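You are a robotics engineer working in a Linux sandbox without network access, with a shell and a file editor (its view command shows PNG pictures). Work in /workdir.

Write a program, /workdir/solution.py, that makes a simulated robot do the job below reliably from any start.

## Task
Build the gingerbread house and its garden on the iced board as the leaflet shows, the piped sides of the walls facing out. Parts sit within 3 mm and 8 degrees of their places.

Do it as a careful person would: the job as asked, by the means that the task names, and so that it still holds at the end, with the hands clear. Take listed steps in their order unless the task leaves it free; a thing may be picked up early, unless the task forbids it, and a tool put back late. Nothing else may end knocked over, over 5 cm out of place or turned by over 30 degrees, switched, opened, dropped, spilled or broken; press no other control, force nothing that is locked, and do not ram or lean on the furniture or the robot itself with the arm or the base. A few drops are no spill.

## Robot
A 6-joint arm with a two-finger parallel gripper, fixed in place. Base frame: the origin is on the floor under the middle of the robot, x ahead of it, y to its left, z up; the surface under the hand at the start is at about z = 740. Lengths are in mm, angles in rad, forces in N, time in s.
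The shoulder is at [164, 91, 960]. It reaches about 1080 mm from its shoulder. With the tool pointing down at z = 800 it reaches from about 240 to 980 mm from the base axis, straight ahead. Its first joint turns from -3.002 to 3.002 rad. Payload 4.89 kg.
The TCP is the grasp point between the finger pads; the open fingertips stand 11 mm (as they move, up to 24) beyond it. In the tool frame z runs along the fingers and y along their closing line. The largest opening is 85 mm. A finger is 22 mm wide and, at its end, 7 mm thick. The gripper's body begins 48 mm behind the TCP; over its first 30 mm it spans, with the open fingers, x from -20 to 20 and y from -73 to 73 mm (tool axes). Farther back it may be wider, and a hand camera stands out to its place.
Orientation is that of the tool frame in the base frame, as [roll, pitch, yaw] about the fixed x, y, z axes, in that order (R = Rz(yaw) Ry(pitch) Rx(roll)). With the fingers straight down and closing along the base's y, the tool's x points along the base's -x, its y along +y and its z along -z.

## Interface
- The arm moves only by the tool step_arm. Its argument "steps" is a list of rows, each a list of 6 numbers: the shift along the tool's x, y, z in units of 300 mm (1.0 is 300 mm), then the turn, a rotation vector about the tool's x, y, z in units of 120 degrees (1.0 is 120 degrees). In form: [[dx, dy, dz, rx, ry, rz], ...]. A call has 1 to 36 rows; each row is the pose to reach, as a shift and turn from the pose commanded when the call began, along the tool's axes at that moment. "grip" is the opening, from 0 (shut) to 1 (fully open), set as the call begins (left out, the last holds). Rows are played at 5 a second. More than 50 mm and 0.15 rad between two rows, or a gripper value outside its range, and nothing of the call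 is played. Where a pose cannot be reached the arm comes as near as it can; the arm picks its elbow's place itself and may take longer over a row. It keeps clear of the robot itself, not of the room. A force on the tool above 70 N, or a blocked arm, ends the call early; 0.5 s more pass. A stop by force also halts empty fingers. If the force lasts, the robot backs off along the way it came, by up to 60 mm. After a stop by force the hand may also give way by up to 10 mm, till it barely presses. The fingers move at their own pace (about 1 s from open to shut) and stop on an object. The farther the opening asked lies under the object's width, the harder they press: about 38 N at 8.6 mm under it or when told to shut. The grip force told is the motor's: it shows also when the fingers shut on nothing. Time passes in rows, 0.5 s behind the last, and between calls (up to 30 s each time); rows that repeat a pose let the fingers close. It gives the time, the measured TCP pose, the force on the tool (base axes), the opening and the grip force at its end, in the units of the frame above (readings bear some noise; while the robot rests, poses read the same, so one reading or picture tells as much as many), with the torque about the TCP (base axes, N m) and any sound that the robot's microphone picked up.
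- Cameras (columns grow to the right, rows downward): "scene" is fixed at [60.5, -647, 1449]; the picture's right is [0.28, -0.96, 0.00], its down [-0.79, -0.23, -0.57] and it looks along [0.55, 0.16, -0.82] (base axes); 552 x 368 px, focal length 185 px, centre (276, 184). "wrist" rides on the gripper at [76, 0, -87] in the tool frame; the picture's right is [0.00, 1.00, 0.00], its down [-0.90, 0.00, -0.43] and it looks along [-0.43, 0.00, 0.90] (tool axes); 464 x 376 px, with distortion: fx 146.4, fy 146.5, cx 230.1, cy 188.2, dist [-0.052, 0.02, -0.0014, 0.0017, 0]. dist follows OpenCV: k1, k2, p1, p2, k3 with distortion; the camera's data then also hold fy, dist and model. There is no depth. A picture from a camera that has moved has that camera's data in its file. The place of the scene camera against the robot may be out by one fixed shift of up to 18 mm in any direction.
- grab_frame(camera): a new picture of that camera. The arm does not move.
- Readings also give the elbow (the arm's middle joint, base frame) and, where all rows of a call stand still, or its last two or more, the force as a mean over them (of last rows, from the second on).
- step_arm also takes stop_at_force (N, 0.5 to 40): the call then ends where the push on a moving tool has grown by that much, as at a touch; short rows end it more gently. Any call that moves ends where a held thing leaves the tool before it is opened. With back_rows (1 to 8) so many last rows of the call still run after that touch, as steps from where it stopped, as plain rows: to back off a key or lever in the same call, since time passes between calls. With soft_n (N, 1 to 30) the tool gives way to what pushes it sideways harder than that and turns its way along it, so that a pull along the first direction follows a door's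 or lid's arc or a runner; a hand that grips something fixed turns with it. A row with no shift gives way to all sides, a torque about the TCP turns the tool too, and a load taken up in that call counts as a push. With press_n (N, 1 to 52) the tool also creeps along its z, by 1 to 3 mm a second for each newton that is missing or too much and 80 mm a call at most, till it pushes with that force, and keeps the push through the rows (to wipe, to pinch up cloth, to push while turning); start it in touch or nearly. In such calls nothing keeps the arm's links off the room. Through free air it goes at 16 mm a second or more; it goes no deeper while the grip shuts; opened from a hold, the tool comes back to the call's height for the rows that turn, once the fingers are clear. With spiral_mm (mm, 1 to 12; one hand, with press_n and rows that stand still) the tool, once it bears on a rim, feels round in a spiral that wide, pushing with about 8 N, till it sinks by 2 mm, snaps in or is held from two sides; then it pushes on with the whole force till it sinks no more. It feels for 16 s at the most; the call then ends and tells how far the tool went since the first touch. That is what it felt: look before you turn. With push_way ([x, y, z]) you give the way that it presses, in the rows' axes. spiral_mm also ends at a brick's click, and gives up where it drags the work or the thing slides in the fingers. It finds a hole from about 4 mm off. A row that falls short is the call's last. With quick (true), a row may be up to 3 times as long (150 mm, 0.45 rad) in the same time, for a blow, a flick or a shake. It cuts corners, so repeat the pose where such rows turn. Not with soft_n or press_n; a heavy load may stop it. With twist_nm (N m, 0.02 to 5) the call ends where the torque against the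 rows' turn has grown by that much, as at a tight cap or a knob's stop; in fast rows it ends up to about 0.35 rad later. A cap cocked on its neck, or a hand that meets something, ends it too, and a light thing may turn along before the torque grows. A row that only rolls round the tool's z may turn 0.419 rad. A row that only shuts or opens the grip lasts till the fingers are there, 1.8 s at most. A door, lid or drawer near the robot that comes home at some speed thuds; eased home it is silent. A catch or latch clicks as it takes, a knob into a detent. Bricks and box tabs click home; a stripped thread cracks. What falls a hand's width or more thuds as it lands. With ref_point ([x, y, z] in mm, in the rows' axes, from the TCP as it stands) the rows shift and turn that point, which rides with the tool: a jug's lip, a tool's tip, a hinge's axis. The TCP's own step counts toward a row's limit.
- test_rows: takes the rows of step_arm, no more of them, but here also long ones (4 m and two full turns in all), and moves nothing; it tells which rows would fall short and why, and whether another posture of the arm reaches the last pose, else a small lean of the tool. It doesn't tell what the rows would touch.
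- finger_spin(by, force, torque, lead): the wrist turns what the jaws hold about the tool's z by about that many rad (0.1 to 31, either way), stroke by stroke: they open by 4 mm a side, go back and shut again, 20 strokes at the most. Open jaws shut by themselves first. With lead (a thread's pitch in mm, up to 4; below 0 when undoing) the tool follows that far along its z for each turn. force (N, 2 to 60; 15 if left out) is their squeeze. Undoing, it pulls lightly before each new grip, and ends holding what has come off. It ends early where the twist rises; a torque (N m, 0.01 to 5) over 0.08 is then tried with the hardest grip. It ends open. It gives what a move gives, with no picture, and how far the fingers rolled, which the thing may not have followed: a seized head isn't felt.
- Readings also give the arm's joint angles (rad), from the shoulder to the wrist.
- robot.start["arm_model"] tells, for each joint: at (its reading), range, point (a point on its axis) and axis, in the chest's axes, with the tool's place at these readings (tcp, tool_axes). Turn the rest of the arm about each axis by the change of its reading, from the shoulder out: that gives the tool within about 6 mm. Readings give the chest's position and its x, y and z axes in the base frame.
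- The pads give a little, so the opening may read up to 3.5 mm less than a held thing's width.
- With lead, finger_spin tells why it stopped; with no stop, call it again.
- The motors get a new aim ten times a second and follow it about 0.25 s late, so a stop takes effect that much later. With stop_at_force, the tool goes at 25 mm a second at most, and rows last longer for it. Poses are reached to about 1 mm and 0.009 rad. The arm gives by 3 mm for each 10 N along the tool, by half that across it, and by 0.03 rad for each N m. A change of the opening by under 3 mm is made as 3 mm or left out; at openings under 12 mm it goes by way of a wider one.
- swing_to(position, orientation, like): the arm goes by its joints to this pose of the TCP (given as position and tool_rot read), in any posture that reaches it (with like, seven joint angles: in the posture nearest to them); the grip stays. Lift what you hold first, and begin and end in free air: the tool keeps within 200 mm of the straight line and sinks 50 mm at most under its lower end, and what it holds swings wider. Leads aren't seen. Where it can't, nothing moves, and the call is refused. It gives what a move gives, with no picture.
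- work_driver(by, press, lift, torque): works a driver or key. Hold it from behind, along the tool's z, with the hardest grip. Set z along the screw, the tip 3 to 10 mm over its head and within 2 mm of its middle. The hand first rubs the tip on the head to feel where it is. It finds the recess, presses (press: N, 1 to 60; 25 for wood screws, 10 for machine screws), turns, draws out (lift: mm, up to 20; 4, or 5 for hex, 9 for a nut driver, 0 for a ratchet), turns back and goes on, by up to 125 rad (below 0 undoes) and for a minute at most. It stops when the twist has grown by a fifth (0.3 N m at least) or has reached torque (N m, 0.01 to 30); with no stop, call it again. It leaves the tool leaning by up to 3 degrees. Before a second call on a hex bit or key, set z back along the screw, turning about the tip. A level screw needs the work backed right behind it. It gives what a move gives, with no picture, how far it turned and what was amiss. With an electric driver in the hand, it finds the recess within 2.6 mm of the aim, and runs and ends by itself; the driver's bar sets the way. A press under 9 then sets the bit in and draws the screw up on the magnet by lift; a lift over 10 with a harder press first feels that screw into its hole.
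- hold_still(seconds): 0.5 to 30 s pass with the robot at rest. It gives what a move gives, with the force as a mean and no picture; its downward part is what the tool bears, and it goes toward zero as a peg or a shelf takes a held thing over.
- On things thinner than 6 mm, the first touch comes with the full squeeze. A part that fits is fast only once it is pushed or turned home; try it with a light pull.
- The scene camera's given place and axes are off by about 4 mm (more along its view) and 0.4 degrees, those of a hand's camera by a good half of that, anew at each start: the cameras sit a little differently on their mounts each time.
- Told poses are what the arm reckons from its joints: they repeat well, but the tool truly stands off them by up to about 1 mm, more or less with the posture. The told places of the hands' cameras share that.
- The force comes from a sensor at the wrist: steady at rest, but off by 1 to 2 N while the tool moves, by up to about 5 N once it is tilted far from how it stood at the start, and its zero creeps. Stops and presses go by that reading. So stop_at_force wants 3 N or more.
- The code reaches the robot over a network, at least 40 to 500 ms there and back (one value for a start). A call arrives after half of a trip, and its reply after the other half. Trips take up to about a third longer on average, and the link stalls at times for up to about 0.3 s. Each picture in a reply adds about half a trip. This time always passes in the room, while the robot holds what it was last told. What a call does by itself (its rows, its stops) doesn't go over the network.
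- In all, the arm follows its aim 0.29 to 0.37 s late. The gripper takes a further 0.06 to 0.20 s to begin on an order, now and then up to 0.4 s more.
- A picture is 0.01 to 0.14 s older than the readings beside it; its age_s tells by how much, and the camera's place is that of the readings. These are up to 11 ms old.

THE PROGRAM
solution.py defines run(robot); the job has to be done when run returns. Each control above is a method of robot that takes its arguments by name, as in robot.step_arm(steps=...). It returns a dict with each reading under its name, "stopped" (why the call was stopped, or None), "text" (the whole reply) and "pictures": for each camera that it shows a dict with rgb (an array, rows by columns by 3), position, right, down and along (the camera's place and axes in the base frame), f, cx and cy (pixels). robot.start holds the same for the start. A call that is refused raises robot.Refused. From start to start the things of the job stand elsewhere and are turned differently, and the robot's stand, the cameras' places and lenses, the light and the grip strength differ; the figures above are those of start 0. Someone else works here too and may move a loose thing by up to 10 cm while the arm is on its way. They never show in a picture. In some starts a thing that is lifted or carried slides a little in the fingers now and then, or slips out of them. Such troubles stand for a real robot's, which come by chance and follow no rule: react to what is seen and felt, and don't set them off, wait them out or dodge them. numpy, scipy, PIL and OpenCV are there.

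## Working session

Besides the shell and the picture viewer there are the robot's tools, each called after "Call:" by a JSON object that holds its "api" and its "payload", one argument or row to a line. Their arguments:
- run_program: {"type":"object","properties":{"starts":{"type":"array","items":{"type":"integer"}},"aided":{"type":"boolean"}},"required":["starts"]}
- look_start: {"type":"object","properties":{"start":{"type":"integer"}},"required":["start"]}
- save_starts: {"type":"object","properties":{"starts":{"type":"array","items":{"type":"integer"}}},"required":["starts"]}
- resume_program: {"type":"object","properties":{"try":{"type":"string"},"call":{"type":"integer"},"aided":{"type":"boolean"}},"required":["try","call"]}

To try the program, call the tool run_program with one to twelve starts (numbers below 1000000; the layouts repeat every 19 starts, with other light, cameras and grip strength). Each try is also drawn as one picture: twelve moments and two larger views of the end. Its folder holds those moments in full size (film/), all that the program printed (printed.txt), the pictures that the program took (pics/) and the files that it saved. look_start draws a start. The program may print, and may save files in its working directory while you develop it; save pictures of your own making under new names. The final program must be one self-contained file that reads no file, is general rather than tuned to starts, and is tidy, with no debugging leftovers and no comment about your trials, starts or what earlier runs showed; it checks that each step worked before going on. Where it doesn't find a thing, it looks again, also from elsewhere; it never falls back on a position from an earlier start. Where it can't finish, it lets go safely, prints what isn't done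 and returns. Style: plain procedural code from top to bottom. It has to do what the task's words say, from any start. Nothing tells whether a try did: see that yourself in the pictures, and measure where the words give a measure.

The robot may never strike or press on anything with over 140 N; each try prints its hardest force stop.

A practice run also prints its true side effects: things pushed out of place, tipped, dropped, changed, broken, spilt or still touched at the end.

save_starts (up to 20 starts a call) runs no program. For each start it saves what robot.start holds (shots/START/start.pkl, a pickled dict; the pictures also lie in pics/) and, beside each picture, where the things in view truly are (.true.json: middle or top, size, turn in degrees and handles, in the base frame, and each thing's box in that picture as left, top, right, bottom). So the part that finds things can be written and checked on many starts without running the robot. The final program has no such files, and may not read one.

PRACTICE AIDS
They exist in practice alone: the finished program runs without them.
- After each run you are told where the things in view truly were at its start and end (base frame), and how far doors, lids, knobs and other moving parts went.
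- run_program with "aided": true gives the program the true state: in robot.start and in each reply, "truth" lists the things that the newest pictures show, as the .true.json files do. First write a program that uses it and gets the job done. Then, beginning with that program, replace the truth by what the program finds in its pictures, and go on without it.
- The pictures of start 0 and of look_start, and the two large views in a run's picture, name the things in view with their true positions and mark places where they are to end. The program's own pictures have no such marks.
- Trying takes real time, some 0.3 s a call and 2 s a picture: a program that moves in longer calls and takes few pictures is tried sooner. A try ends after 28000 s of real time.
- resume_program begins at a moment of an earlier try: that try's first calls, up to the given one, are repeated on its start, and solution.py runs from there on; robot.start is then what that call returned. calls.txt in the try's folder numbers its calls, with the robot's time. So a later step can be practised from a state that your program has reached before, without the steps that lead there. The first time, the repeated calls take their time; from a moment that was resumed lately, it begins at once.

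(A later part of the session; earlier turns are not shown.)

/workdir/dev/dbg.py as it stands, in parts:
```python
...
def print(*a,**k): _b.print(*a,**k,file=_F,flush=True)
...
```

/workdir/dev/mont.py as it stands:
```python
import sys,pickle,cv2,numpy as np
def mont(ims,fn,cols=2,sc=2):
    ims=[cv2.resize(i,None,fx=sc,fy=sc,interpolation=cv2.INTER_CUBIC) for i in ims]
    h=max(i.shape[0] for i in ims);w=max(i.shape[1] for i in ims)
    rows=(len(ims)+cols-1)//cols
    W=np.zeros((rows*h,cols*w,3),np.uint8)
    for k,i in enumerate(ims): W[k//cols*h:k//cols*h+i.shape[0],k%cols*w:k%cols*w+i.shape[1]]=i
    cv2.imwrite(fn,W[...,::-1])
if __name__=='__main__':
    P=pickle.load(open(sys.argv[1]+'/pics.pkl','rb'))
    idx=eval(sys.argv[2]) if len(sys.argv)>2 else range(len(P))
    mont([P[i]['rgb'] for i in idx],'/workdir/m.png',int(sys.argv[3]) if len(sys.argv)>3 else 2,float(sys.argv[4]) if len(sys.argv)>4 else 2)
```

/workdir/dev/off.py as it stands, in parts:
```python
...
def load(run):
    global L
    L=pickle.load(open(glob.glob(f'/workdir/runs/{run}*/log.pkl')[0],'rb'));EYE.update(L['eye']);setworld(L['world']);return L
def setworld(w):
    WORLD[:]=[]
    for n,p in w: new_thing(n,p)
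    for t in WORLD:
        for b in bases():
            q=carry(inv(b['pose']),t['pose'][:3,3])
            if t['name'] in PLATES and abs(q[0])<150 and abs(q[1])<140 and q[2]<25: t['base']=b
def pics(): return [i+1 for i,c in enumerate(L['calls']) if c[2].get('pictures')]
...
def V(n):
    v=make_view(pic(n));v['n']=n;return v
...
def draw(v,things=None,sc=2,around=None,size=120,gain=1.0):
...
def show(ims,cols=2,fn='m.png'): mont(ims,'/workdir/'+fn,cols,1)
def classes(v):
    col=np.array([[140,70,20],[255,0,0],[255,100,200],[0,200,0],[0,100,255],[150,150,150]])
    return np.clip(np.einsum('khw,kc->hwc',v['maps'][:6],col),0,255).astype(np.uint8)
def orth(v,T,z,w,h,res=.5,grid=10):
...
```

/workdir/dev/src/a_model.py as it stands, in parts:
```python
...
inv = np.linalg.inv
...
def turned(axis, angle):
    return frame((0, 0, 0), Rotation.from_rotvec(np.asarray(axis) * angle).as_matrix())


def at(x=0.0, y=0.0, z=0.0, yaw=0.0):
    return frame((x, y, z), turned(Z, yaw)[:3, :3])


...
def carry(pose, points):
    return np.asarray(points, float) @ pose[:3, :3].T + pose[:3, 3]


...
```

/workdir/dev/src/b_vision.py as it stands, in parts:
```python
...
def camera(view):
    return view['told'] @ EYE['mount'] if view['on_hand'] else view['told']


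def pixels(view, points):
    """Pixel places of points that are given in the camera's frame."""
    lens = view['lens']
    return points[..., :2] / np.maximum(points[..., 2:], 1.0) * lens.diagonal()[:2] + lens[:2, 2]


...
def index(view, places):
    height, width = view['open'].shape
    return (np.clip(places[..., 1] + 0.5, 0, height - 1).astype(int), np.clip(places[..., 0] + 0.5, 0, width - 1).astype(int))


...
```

View /workdir/runs/019_start191/film.png

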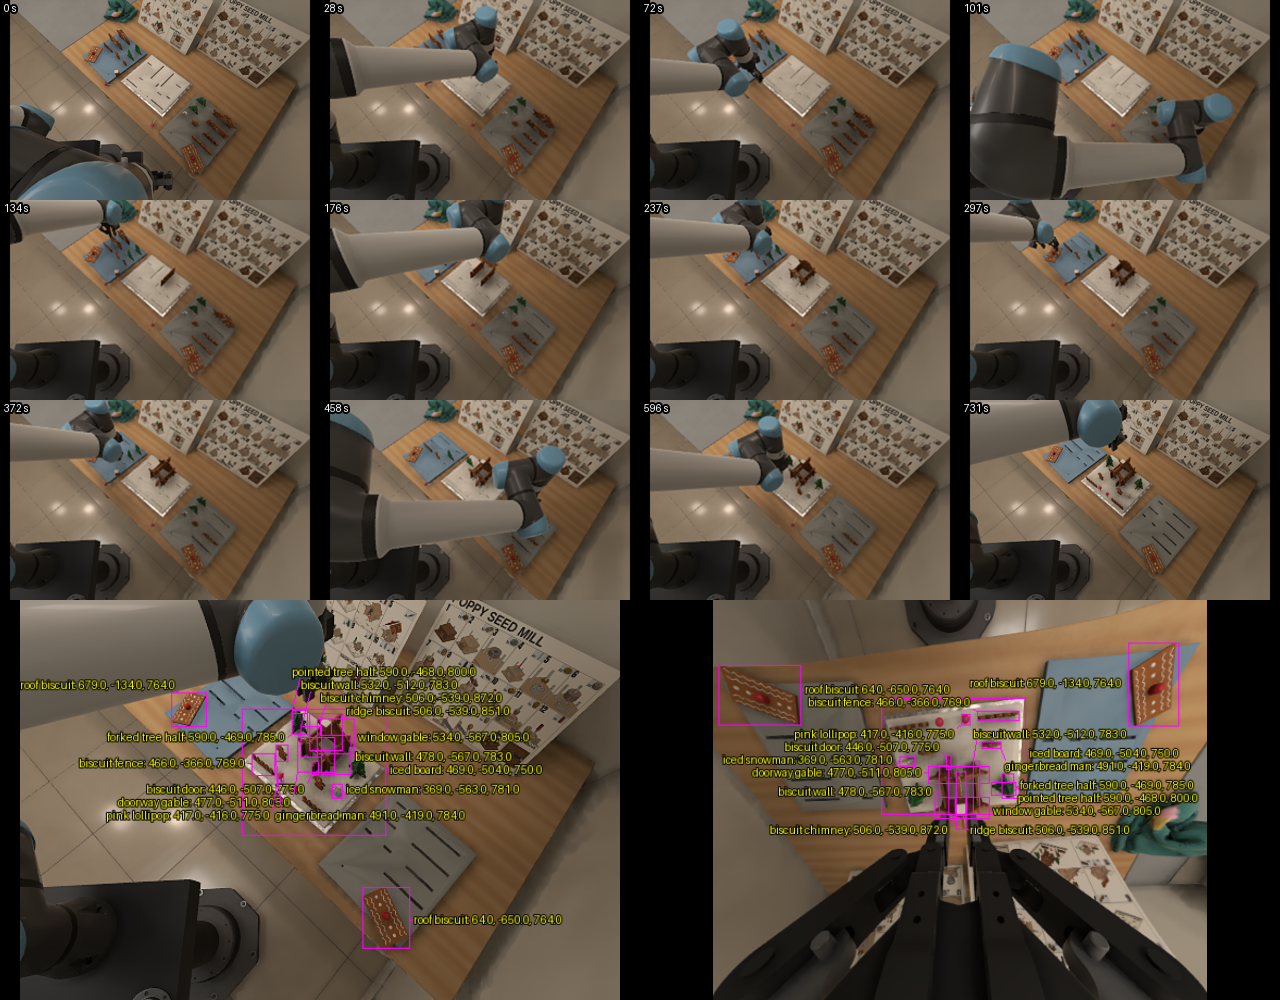

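```bash
cd /workdir && grep -h -E "DROP|  !|NOT SEATED|spiral" runs/019_start*/log.txt runs/016_start12/log.txt | cut -c1-220; for s in runs/019_start*; do echo $s $(tail -n1 $s/log.txt); done; grep -h "^gripped" runs/019_start*/log.txt | awk '{ if ($3 ~ /^[0-9]/) print $2,$3; else print $2"_"$3,$4}' | sort | awk '{a[$1]=a[$1]" "$2} END{for(k in a) print k,a[k]}'
```

```text
  ! 55 stopped in row 5: it sank and bears again, or is held from two sides; the commanded pose is now the measured one []
  spiral [ 479. -566.  810.] [-0.1 -0.4  0.9]
  ! 268 stopped in row 5: the held thing left the tool; the commanded pose is now the measured one []
DROP pointed tree 0.0 [ 668.5 -443.6  859.8] [ 668.57 -443.72  773.21] from [ 684.88 -421.39  744.01] to [ 594.1  -547.23  760.  ]
roof:trie roof:lost poin:DROP snow:unse
  ! 333 stopped in row 5: it sank and bears again, or is held from two sides; the commanded pose is now the measured one []
  spiral [ 419.4 -612.6  790.7] [0.8 0.4 1.8]
NOT SEATED wall
NOT SEATED doorway gable
NOT SEATED fence
  ! 289 stopped in row 5: it sank and bears again, or is held from two sides; the commanded pose is now the measured one []
  spiral [ 426.1 -446.3  811.3] [-0.3 -0.6  1.1]
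  ! 67 stopped in row 10: the held thing left the tool; the commanded pose is now the measured one ['heard: thud']
DROP wall 0.0 [ 753.3 -275.4  906. ] [ 753.08 -275.17  845.81] from [ 806.09 -176.17  744.01] to [ 602.46 -561.48  750.  ]
  ! 93 stopped in row 5: the force on the tool changed by as much as was asked; the commanded pose now lies on the row's line, as far along as the tool got []
  ! 98 stopped in row 4: the force on the tool changed by as much as was asked; the commanded pose now lies on the row's line, as far along as the tool got []
  ! 103 stopped in row 4: the force on the tool changed by as much as was asked; the commanded pose now lies on the row's line, as far along as the tool got []
NOT SEATED door
  spiral [ 646.9 -628.5  831.1] [-0.1 -0.1  6.2]
NOT SEATED forked tree
  ! 250 stopped in row 5: it sank and bears again, or is held from two sides; the commanded pose is now the measured one []
  spiral [ 641.3 -626.7  846.9] [0.  0.8 1.6]
wall:DROP door:trie roof:lost roof:lost ridg:unse chim:unse fork:unse snow:unse loll:trie
  ! 123 stopped in row 5: it sank and bears again, or is held from two sides; the commanded pose is now the measured one []
  spiral [ 485.9 -409.2  800. ] [-0.2 -0.3  2.4]
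NOT SEATED ridge
  spiral [ 484.  -528.7  825.1] [0.8 0.  7.1]
NOT SEATED forked tree
  spiral [ 422.8 -346.4  803.3] [ 3.1 -2.   5.1]
NOT SEATED lollipop
NOT SEATED fence
NOT SEATED roof
  ! 164 stopped in row 4: the force on the tool changed by as much as was asked; the commanded pose now lies on the row's line, as far along as the tool got []
  ! 171 stopped in row 5: the force on the tool changed by as much as was asked; the commanded pose now lies on the row's line, as far along as the tool got []
  ! 178 stopped in row 4: the force on the tool changed by as much as was asked; the commanded pose now lies on the row's line, as far along as the tool got []
  ! 216 stopped in row 4: the held thing left the tool; the commanded pose is now the measured one []
  ! 314 stopped in row 5: the held thing left the tool; the commanded pose is now the measured one []
  ! 329 stopped in row 5: the held thing left the tool; the commanded pose is now the measured one []
  ! 344 stopped in row 6: the held thing left the tool; the commanded pose is now the measured one []
runs/019_start190 roof:lost roof:lost snow:unse
runs/019_start191 roof:lost roof:trie snow:unse
runs/019_start192 roof:trie roof:lost poin:DROP snow:unse
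runs/019_start193 wind:unse door:unse roof:lost roof:lost chim:none snow:unse man:unse man:unse loll:trie
runs/019_start194 roof:lost snow:unse
runs/019_start195 roof:lost roof:lost chim:lost snow:unse loll:trie
runs/019_start196 snow:unse loll:trie
runs/019_start197 roof:trie roof:trie chim:lost snow:unse
runs/019_start199 roof:lost roof:lost chim:trie snow:unse
runs/019_start200 wall:DROP door:trie roof:lost roof:lost ridg:unse chim:unse fork:unse snow:unse loll:trie
runs/019_start201 snow:unse loll:unse loll:trie
runs/019_start203 snow:unse loll:trie
ridge  4.3 4.4 4.4 4.7 4.8 4.8 5.2 5.5 5.6 5.6 5.6 5.8
snowman  3.9 4.0 4.3 4.3 4.4 4.4 4.5 4.8 4.9 5.1 5.2 5.5
forked_tree  3.6 4.0 4.1 4.3 4.3 4.4 4.4 4.4 4.7 4.7 4.8 4.8 4.8 4.9 5.1 5.1 5.2 5.2 5.2 5.2 5.2 5.2 5.2 5.6
fence  4.3 4.4 4.7 4.8 4.8 4.8 4.8 5.0 5.0 5.1 5.1 5.2 5.2 5.2 5.2 5.2 5.6 5.6 5.6 5.6 5.8 5.9 5.9 6.1
chimney  14.8 14.8 15.6 15.6 16.0 16.7 17.9 18.7 18.8 19.2 19.2 19.2 19.8 20.0 20.3
lollipop  16.8 16.8 17.2 17.3 17.3 17.3 17.5 17.5 17.6 17.6 17.6 17.6 17.6 17.6 17.6 17.6 17.6 17.7 17.8
window_gable  4.0 4.0 4.0 4.3 4.3 4.7 4.8 4.8 5.2 5.2 5.5 5.8
pointed_tree  3.6 3.9 3.9 4.0 4.0 4.3 4.4 4.4 4.5 4.7 4.8 4.8 4.8 4.8 4.8 4.8 4.9 4.9 5.0 5.1 5.2 5.2 5.2 5.2
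wall  4.3 4.3 4.7 4.8 4.8 4.8 4.8 4.8 4.8 4.8 5.0 5.2 5.2 5.2 5.5 5.5 5.6 5.6 5.6 5.6 5.6 5.8 5.8 5.8
roof  54.0 55.9 56.5 56.8 57.5 58.0 58.4 58.4 58.8 59.2 59.2 59.3 60.0 60.1 60.3 60.5 62.1 62.6 62.8 62.9 63.2 64.4 64.4
man  3.6 3.9 4.0 4.0 4.1 4.3 4.4 4.5 4.7 4.8 4.8 4.8 4.8 4.8 4.8 4.8 4.9 4.9 5.0 5.1 5.2 5.2 5.2 5.2
doorway_gable  3.5 4.0 4.1 4.4 4.4 4.5 5.1 5.2 5.2 5.2 5.2
door  4.3 4.8 4.8 5.0 5.1 5.1 5.2 5.5 5.6 5.6 5.6 5.8
```

```bash
cd /workdir && grep -E "DROP|dropviews" runs/016_start12/log.txt runs/019_start192/log.txt runs/019_start200/log.txt | cut -c1-200; cat > /tmp/a.py <<'E'
exec(open('dev/off.py').read())
ims=[]
for r,ns in (('016_start12',None),('019_start192',None),('019_start200',None)):
    load(r)
    import re
    for l in open(glob.glob(f'runs/{r}/log.txt')[0]):
        if l.startswith('dropviews'):
            n=eval(l[9:])[0]; v=V(n); ims+=[draw(v,[],1)[:280],classes(v)[:280]]
show(ims,4)
E
python /tmp/a.py
```

```text
runs/019_start192/log.txt:DROP pointed tree 0.0 [ 668.5 -443.6  859.8] [ 668.57 -443.72  773.21] from [ 684.88 -421.39  744.01] to [ 594.1  -547.23  760.  ]
runs/019_start192/log.txt:dropviews [270, 272]
runs/019_start192/log.txt:roof:trie roof:lost poin:DROP snow:unse
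runs/019_start200/log.txt:DROP wall 0.0 [ 753.3 -275.4  906. ] [ 753.08 -275.17  845.81] from [ 806.09 -176.17  744.01] to [ 602.46 -561.48  750.  ]
runs/019_start200/log.txt:dropviews [69, 71]
runs/019_start200/log.txt:wall:DROP door:trie roof:lost roof:lost ridg:unse chim:unse fork:unse snow:unse loll:trie
```

```bash
cd /workdir && cat > /tmp/a.py <<'E'
exec(open('dev/off.py').read())
ims=[]
for r,ns in (('016_start12',None),('019_start192',[270]),('019_start200',[69])):
    load(r)
    if ns is None: print(pics()[-30:]); ns=[pics()[-1]]
    for n in ns:
        v=V(n); ims+=[draw(v,[],1.4)[:390],cv2.resize(classes(v),None,fx=1.4,fy=1.4)[:390]]
show(ims,2)
E
python /tmp/a.py
```

```text
[211, 217, 226, 228, 234, 243, 245, 251, 258, 260, 266, 273, 275, 281, 288, 290, 292, 298, 305, 307, 309, 315, 322, 324, 330, 337, 339, 345, 352, 354]
```

View /workdir/m.png

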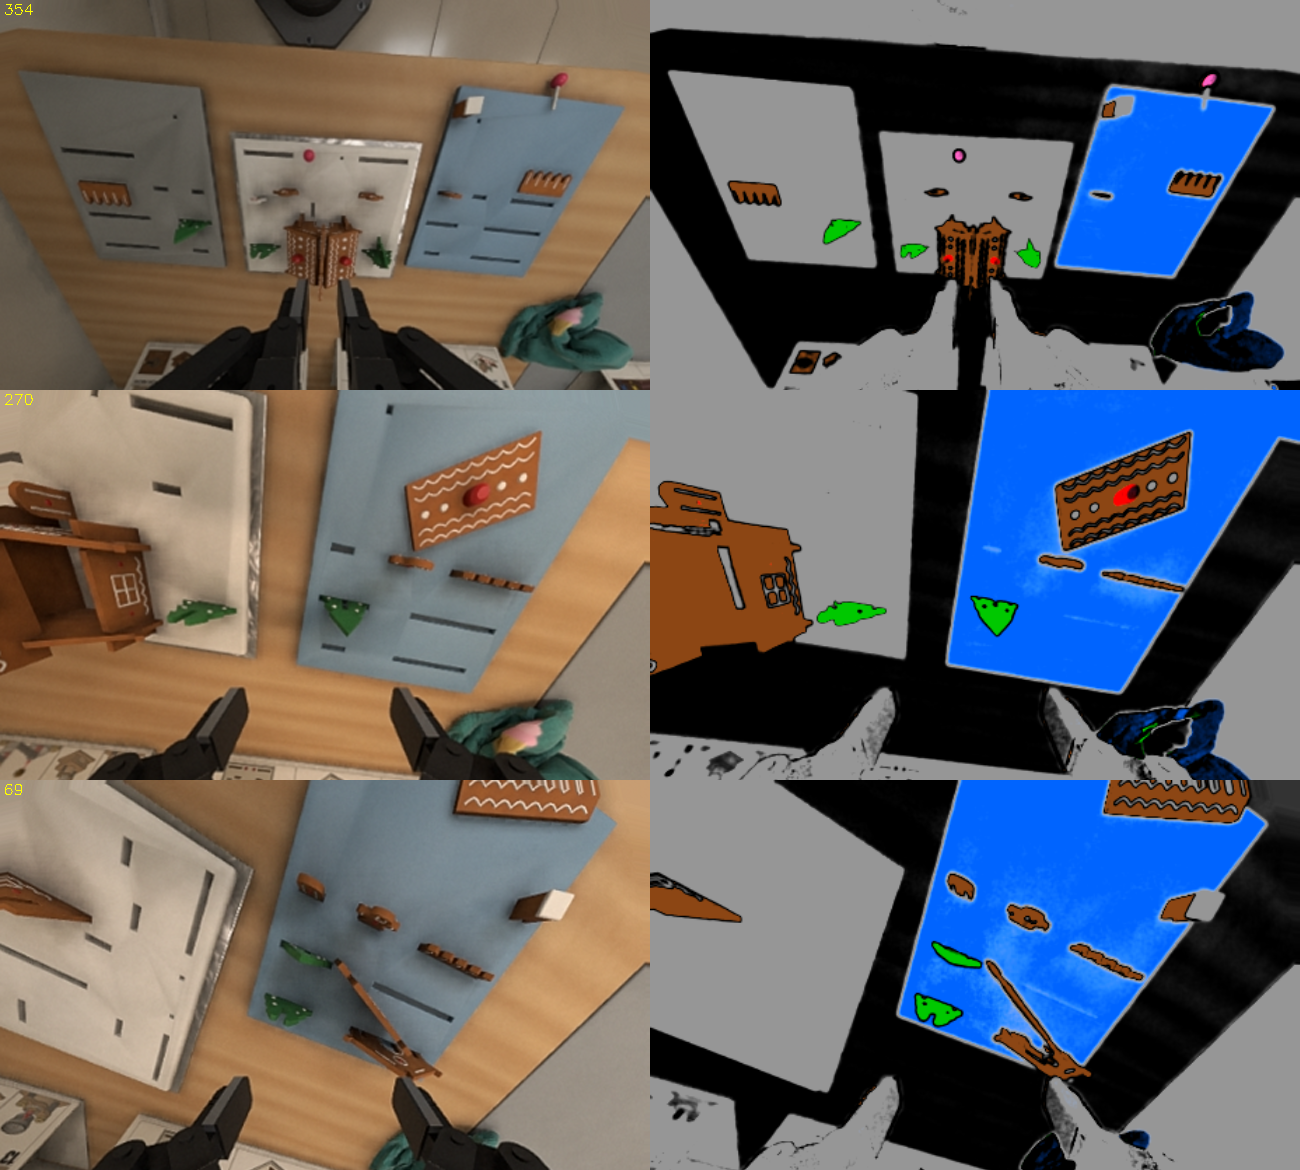

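```bash
cd /workdir && cat > /tmp/a.py <<'E'
exec(open('dev/off.py').read())
ims=[]
for r in ('019_start194','019_start203','019_start190'):
    load(r)
    fs=[f for f in L['fits'] if f['name']=='snowman']
    for f in fs[:1]:
        setworld(f['world']); T=f['pose']
        cand=[n for n in pics()]
        best=[]
        for n in cand[:60]:
            v=V(n); c=carry(inv(T),camera(v)[:3,3]); q=carry(inv(camera(v)),carry(T,(0,0,35)))
            u=pixels(v,q)
            if q[2]>30 and v['open'][index(v,u)] and n<=f['views'][0]: best.append((abs(c[1])/np.linalg.norm(c)**2,n,c))
        for s,n,c in sorted(best,key=lambda b:-b[0])[:2]:
            v=V(n); F=T@at(0,3*np.sign(c[1]),35)@turned(X,np.pi/2)
            im=orth(v,F,0,50,70,.16,10); ims.append(np.clip(im*1.3,0,255).astype(np.uint8)); print(r,n,c)
show(ims,6)
load('020_start197')
print([(i+1,c[1].get('grip'),c[2].get('opening'),c[2].get('finger_force')) for i,c in enumerate(L['calls']) if c[2].get('finger_force')][:60])
E
python /tmp/a.py
```

```text
019_start194 35 [ -33.82 -134.13  173.45]
019_start194 33 [  56.09 -133.88  173.04]
019_start203 147 [ 108.32 -126.53  175.11]
019_start203 27 [ 109.8  -126.9   175.01]
019_start190 39 [ -28.71 -133.75  171.97]
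019_start190 37 [  61.02 -134.31  171.76]
[(3, None, 85.1, 0.1), (9, None, 85.1, 0.1), (12, None, 85.1, 0.1), (14, None, 85.1, 0.1), (16, None, 85.1, 0.2), (18, None, 85.1, 0.1), (22, None, 85.1, 0.1), (24, None, 85.1, 0.1), (26, None, 85.1, 0.1), (28, None, 85.1, 0.1), (30, None, 85.1, 0.1), (32, None, 85.1, 0.1), (36, 0.08235294117647059, 6.8, 0.1), (37, None, 6.8, 0.1), (38, 0.17647058823529413, 14.8, 0.1), (39, 0.07294117647058823, 6.1, 2.0), (40, None, 6.1, 2.1), (41, 0.17647058823529413, 14.8, 0.1), (42, 0.06588235294117646, 6.1, 0.2), (43, None, 6.1, 0.1), (45, 0.058823529411764705, 6.1, 6.8), (46, None, 6.1, 6.8), (47, 0.17647058823529413, 14.8, 0.1), (48, 0.047058823529411764, 4.8, 38.8), (49, None, 4.8, 38.2), (50, 0.17647058823529413, 14.8, 0.2), (53, 0.17647058823529413, 14.8, 0.1), (54, 0.023529411764705882, 4.8, 38.6), (55, None, 4.8, 38.5), (56, 0.17647058823529413, 14.8, 0.2), (57, 0.07294117647058823, 6.1, 0.1), (58, None, 6.1, 0.1), (60, 0.0, 4.8, 38.4), (61, None, 4.8, 38.2), (62, 0.17647058823529413, 14.8, 0.1), (66, 0.06588235294117646, 6.1, 0.2), (68, 0.17647058823529413, 14.8, 0.1), (69, None, 14.8, 0.1), (72, 0.17647058823529413, 14.8, 0.1), (74, 0.06470588235294118, 6.1, 0.1), (75, None, 6.1, 0.1), (76, 0.17647058823529413, 15.2, 0.1), (77, 0.052941176470588235, 6.1, 7.7), (78, None, 6.1, 8.0), (79, 0.17647058823529413, 14.8, 0.1), (80, 0.041176470588235294, 5.1, 39.9), (81, None, 5.1, 40.2), (84, None, 6.1, 0.1), (85, 0.17647058823529413, 14.8, 0.1), (86, None, 14.8, 0.1), (87, None, 14.8, 0.1), (89, None, 14.8, 0.1), (92, None, 30.8, 0.2), (93, 0.2529411764705882, 22.0, 0.1), (95, 0.36470588235294116, 30.8, 0.1), (96, 0.24705882352941178, 21.7, 2.3), (97, None, 21.7, 1.8), (99, 0.2411764705882353, 21.7, 3.5), (100, None, 21.7, 3.7), (101, 0.36470588235294116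, 31.2, 0.2)]
```

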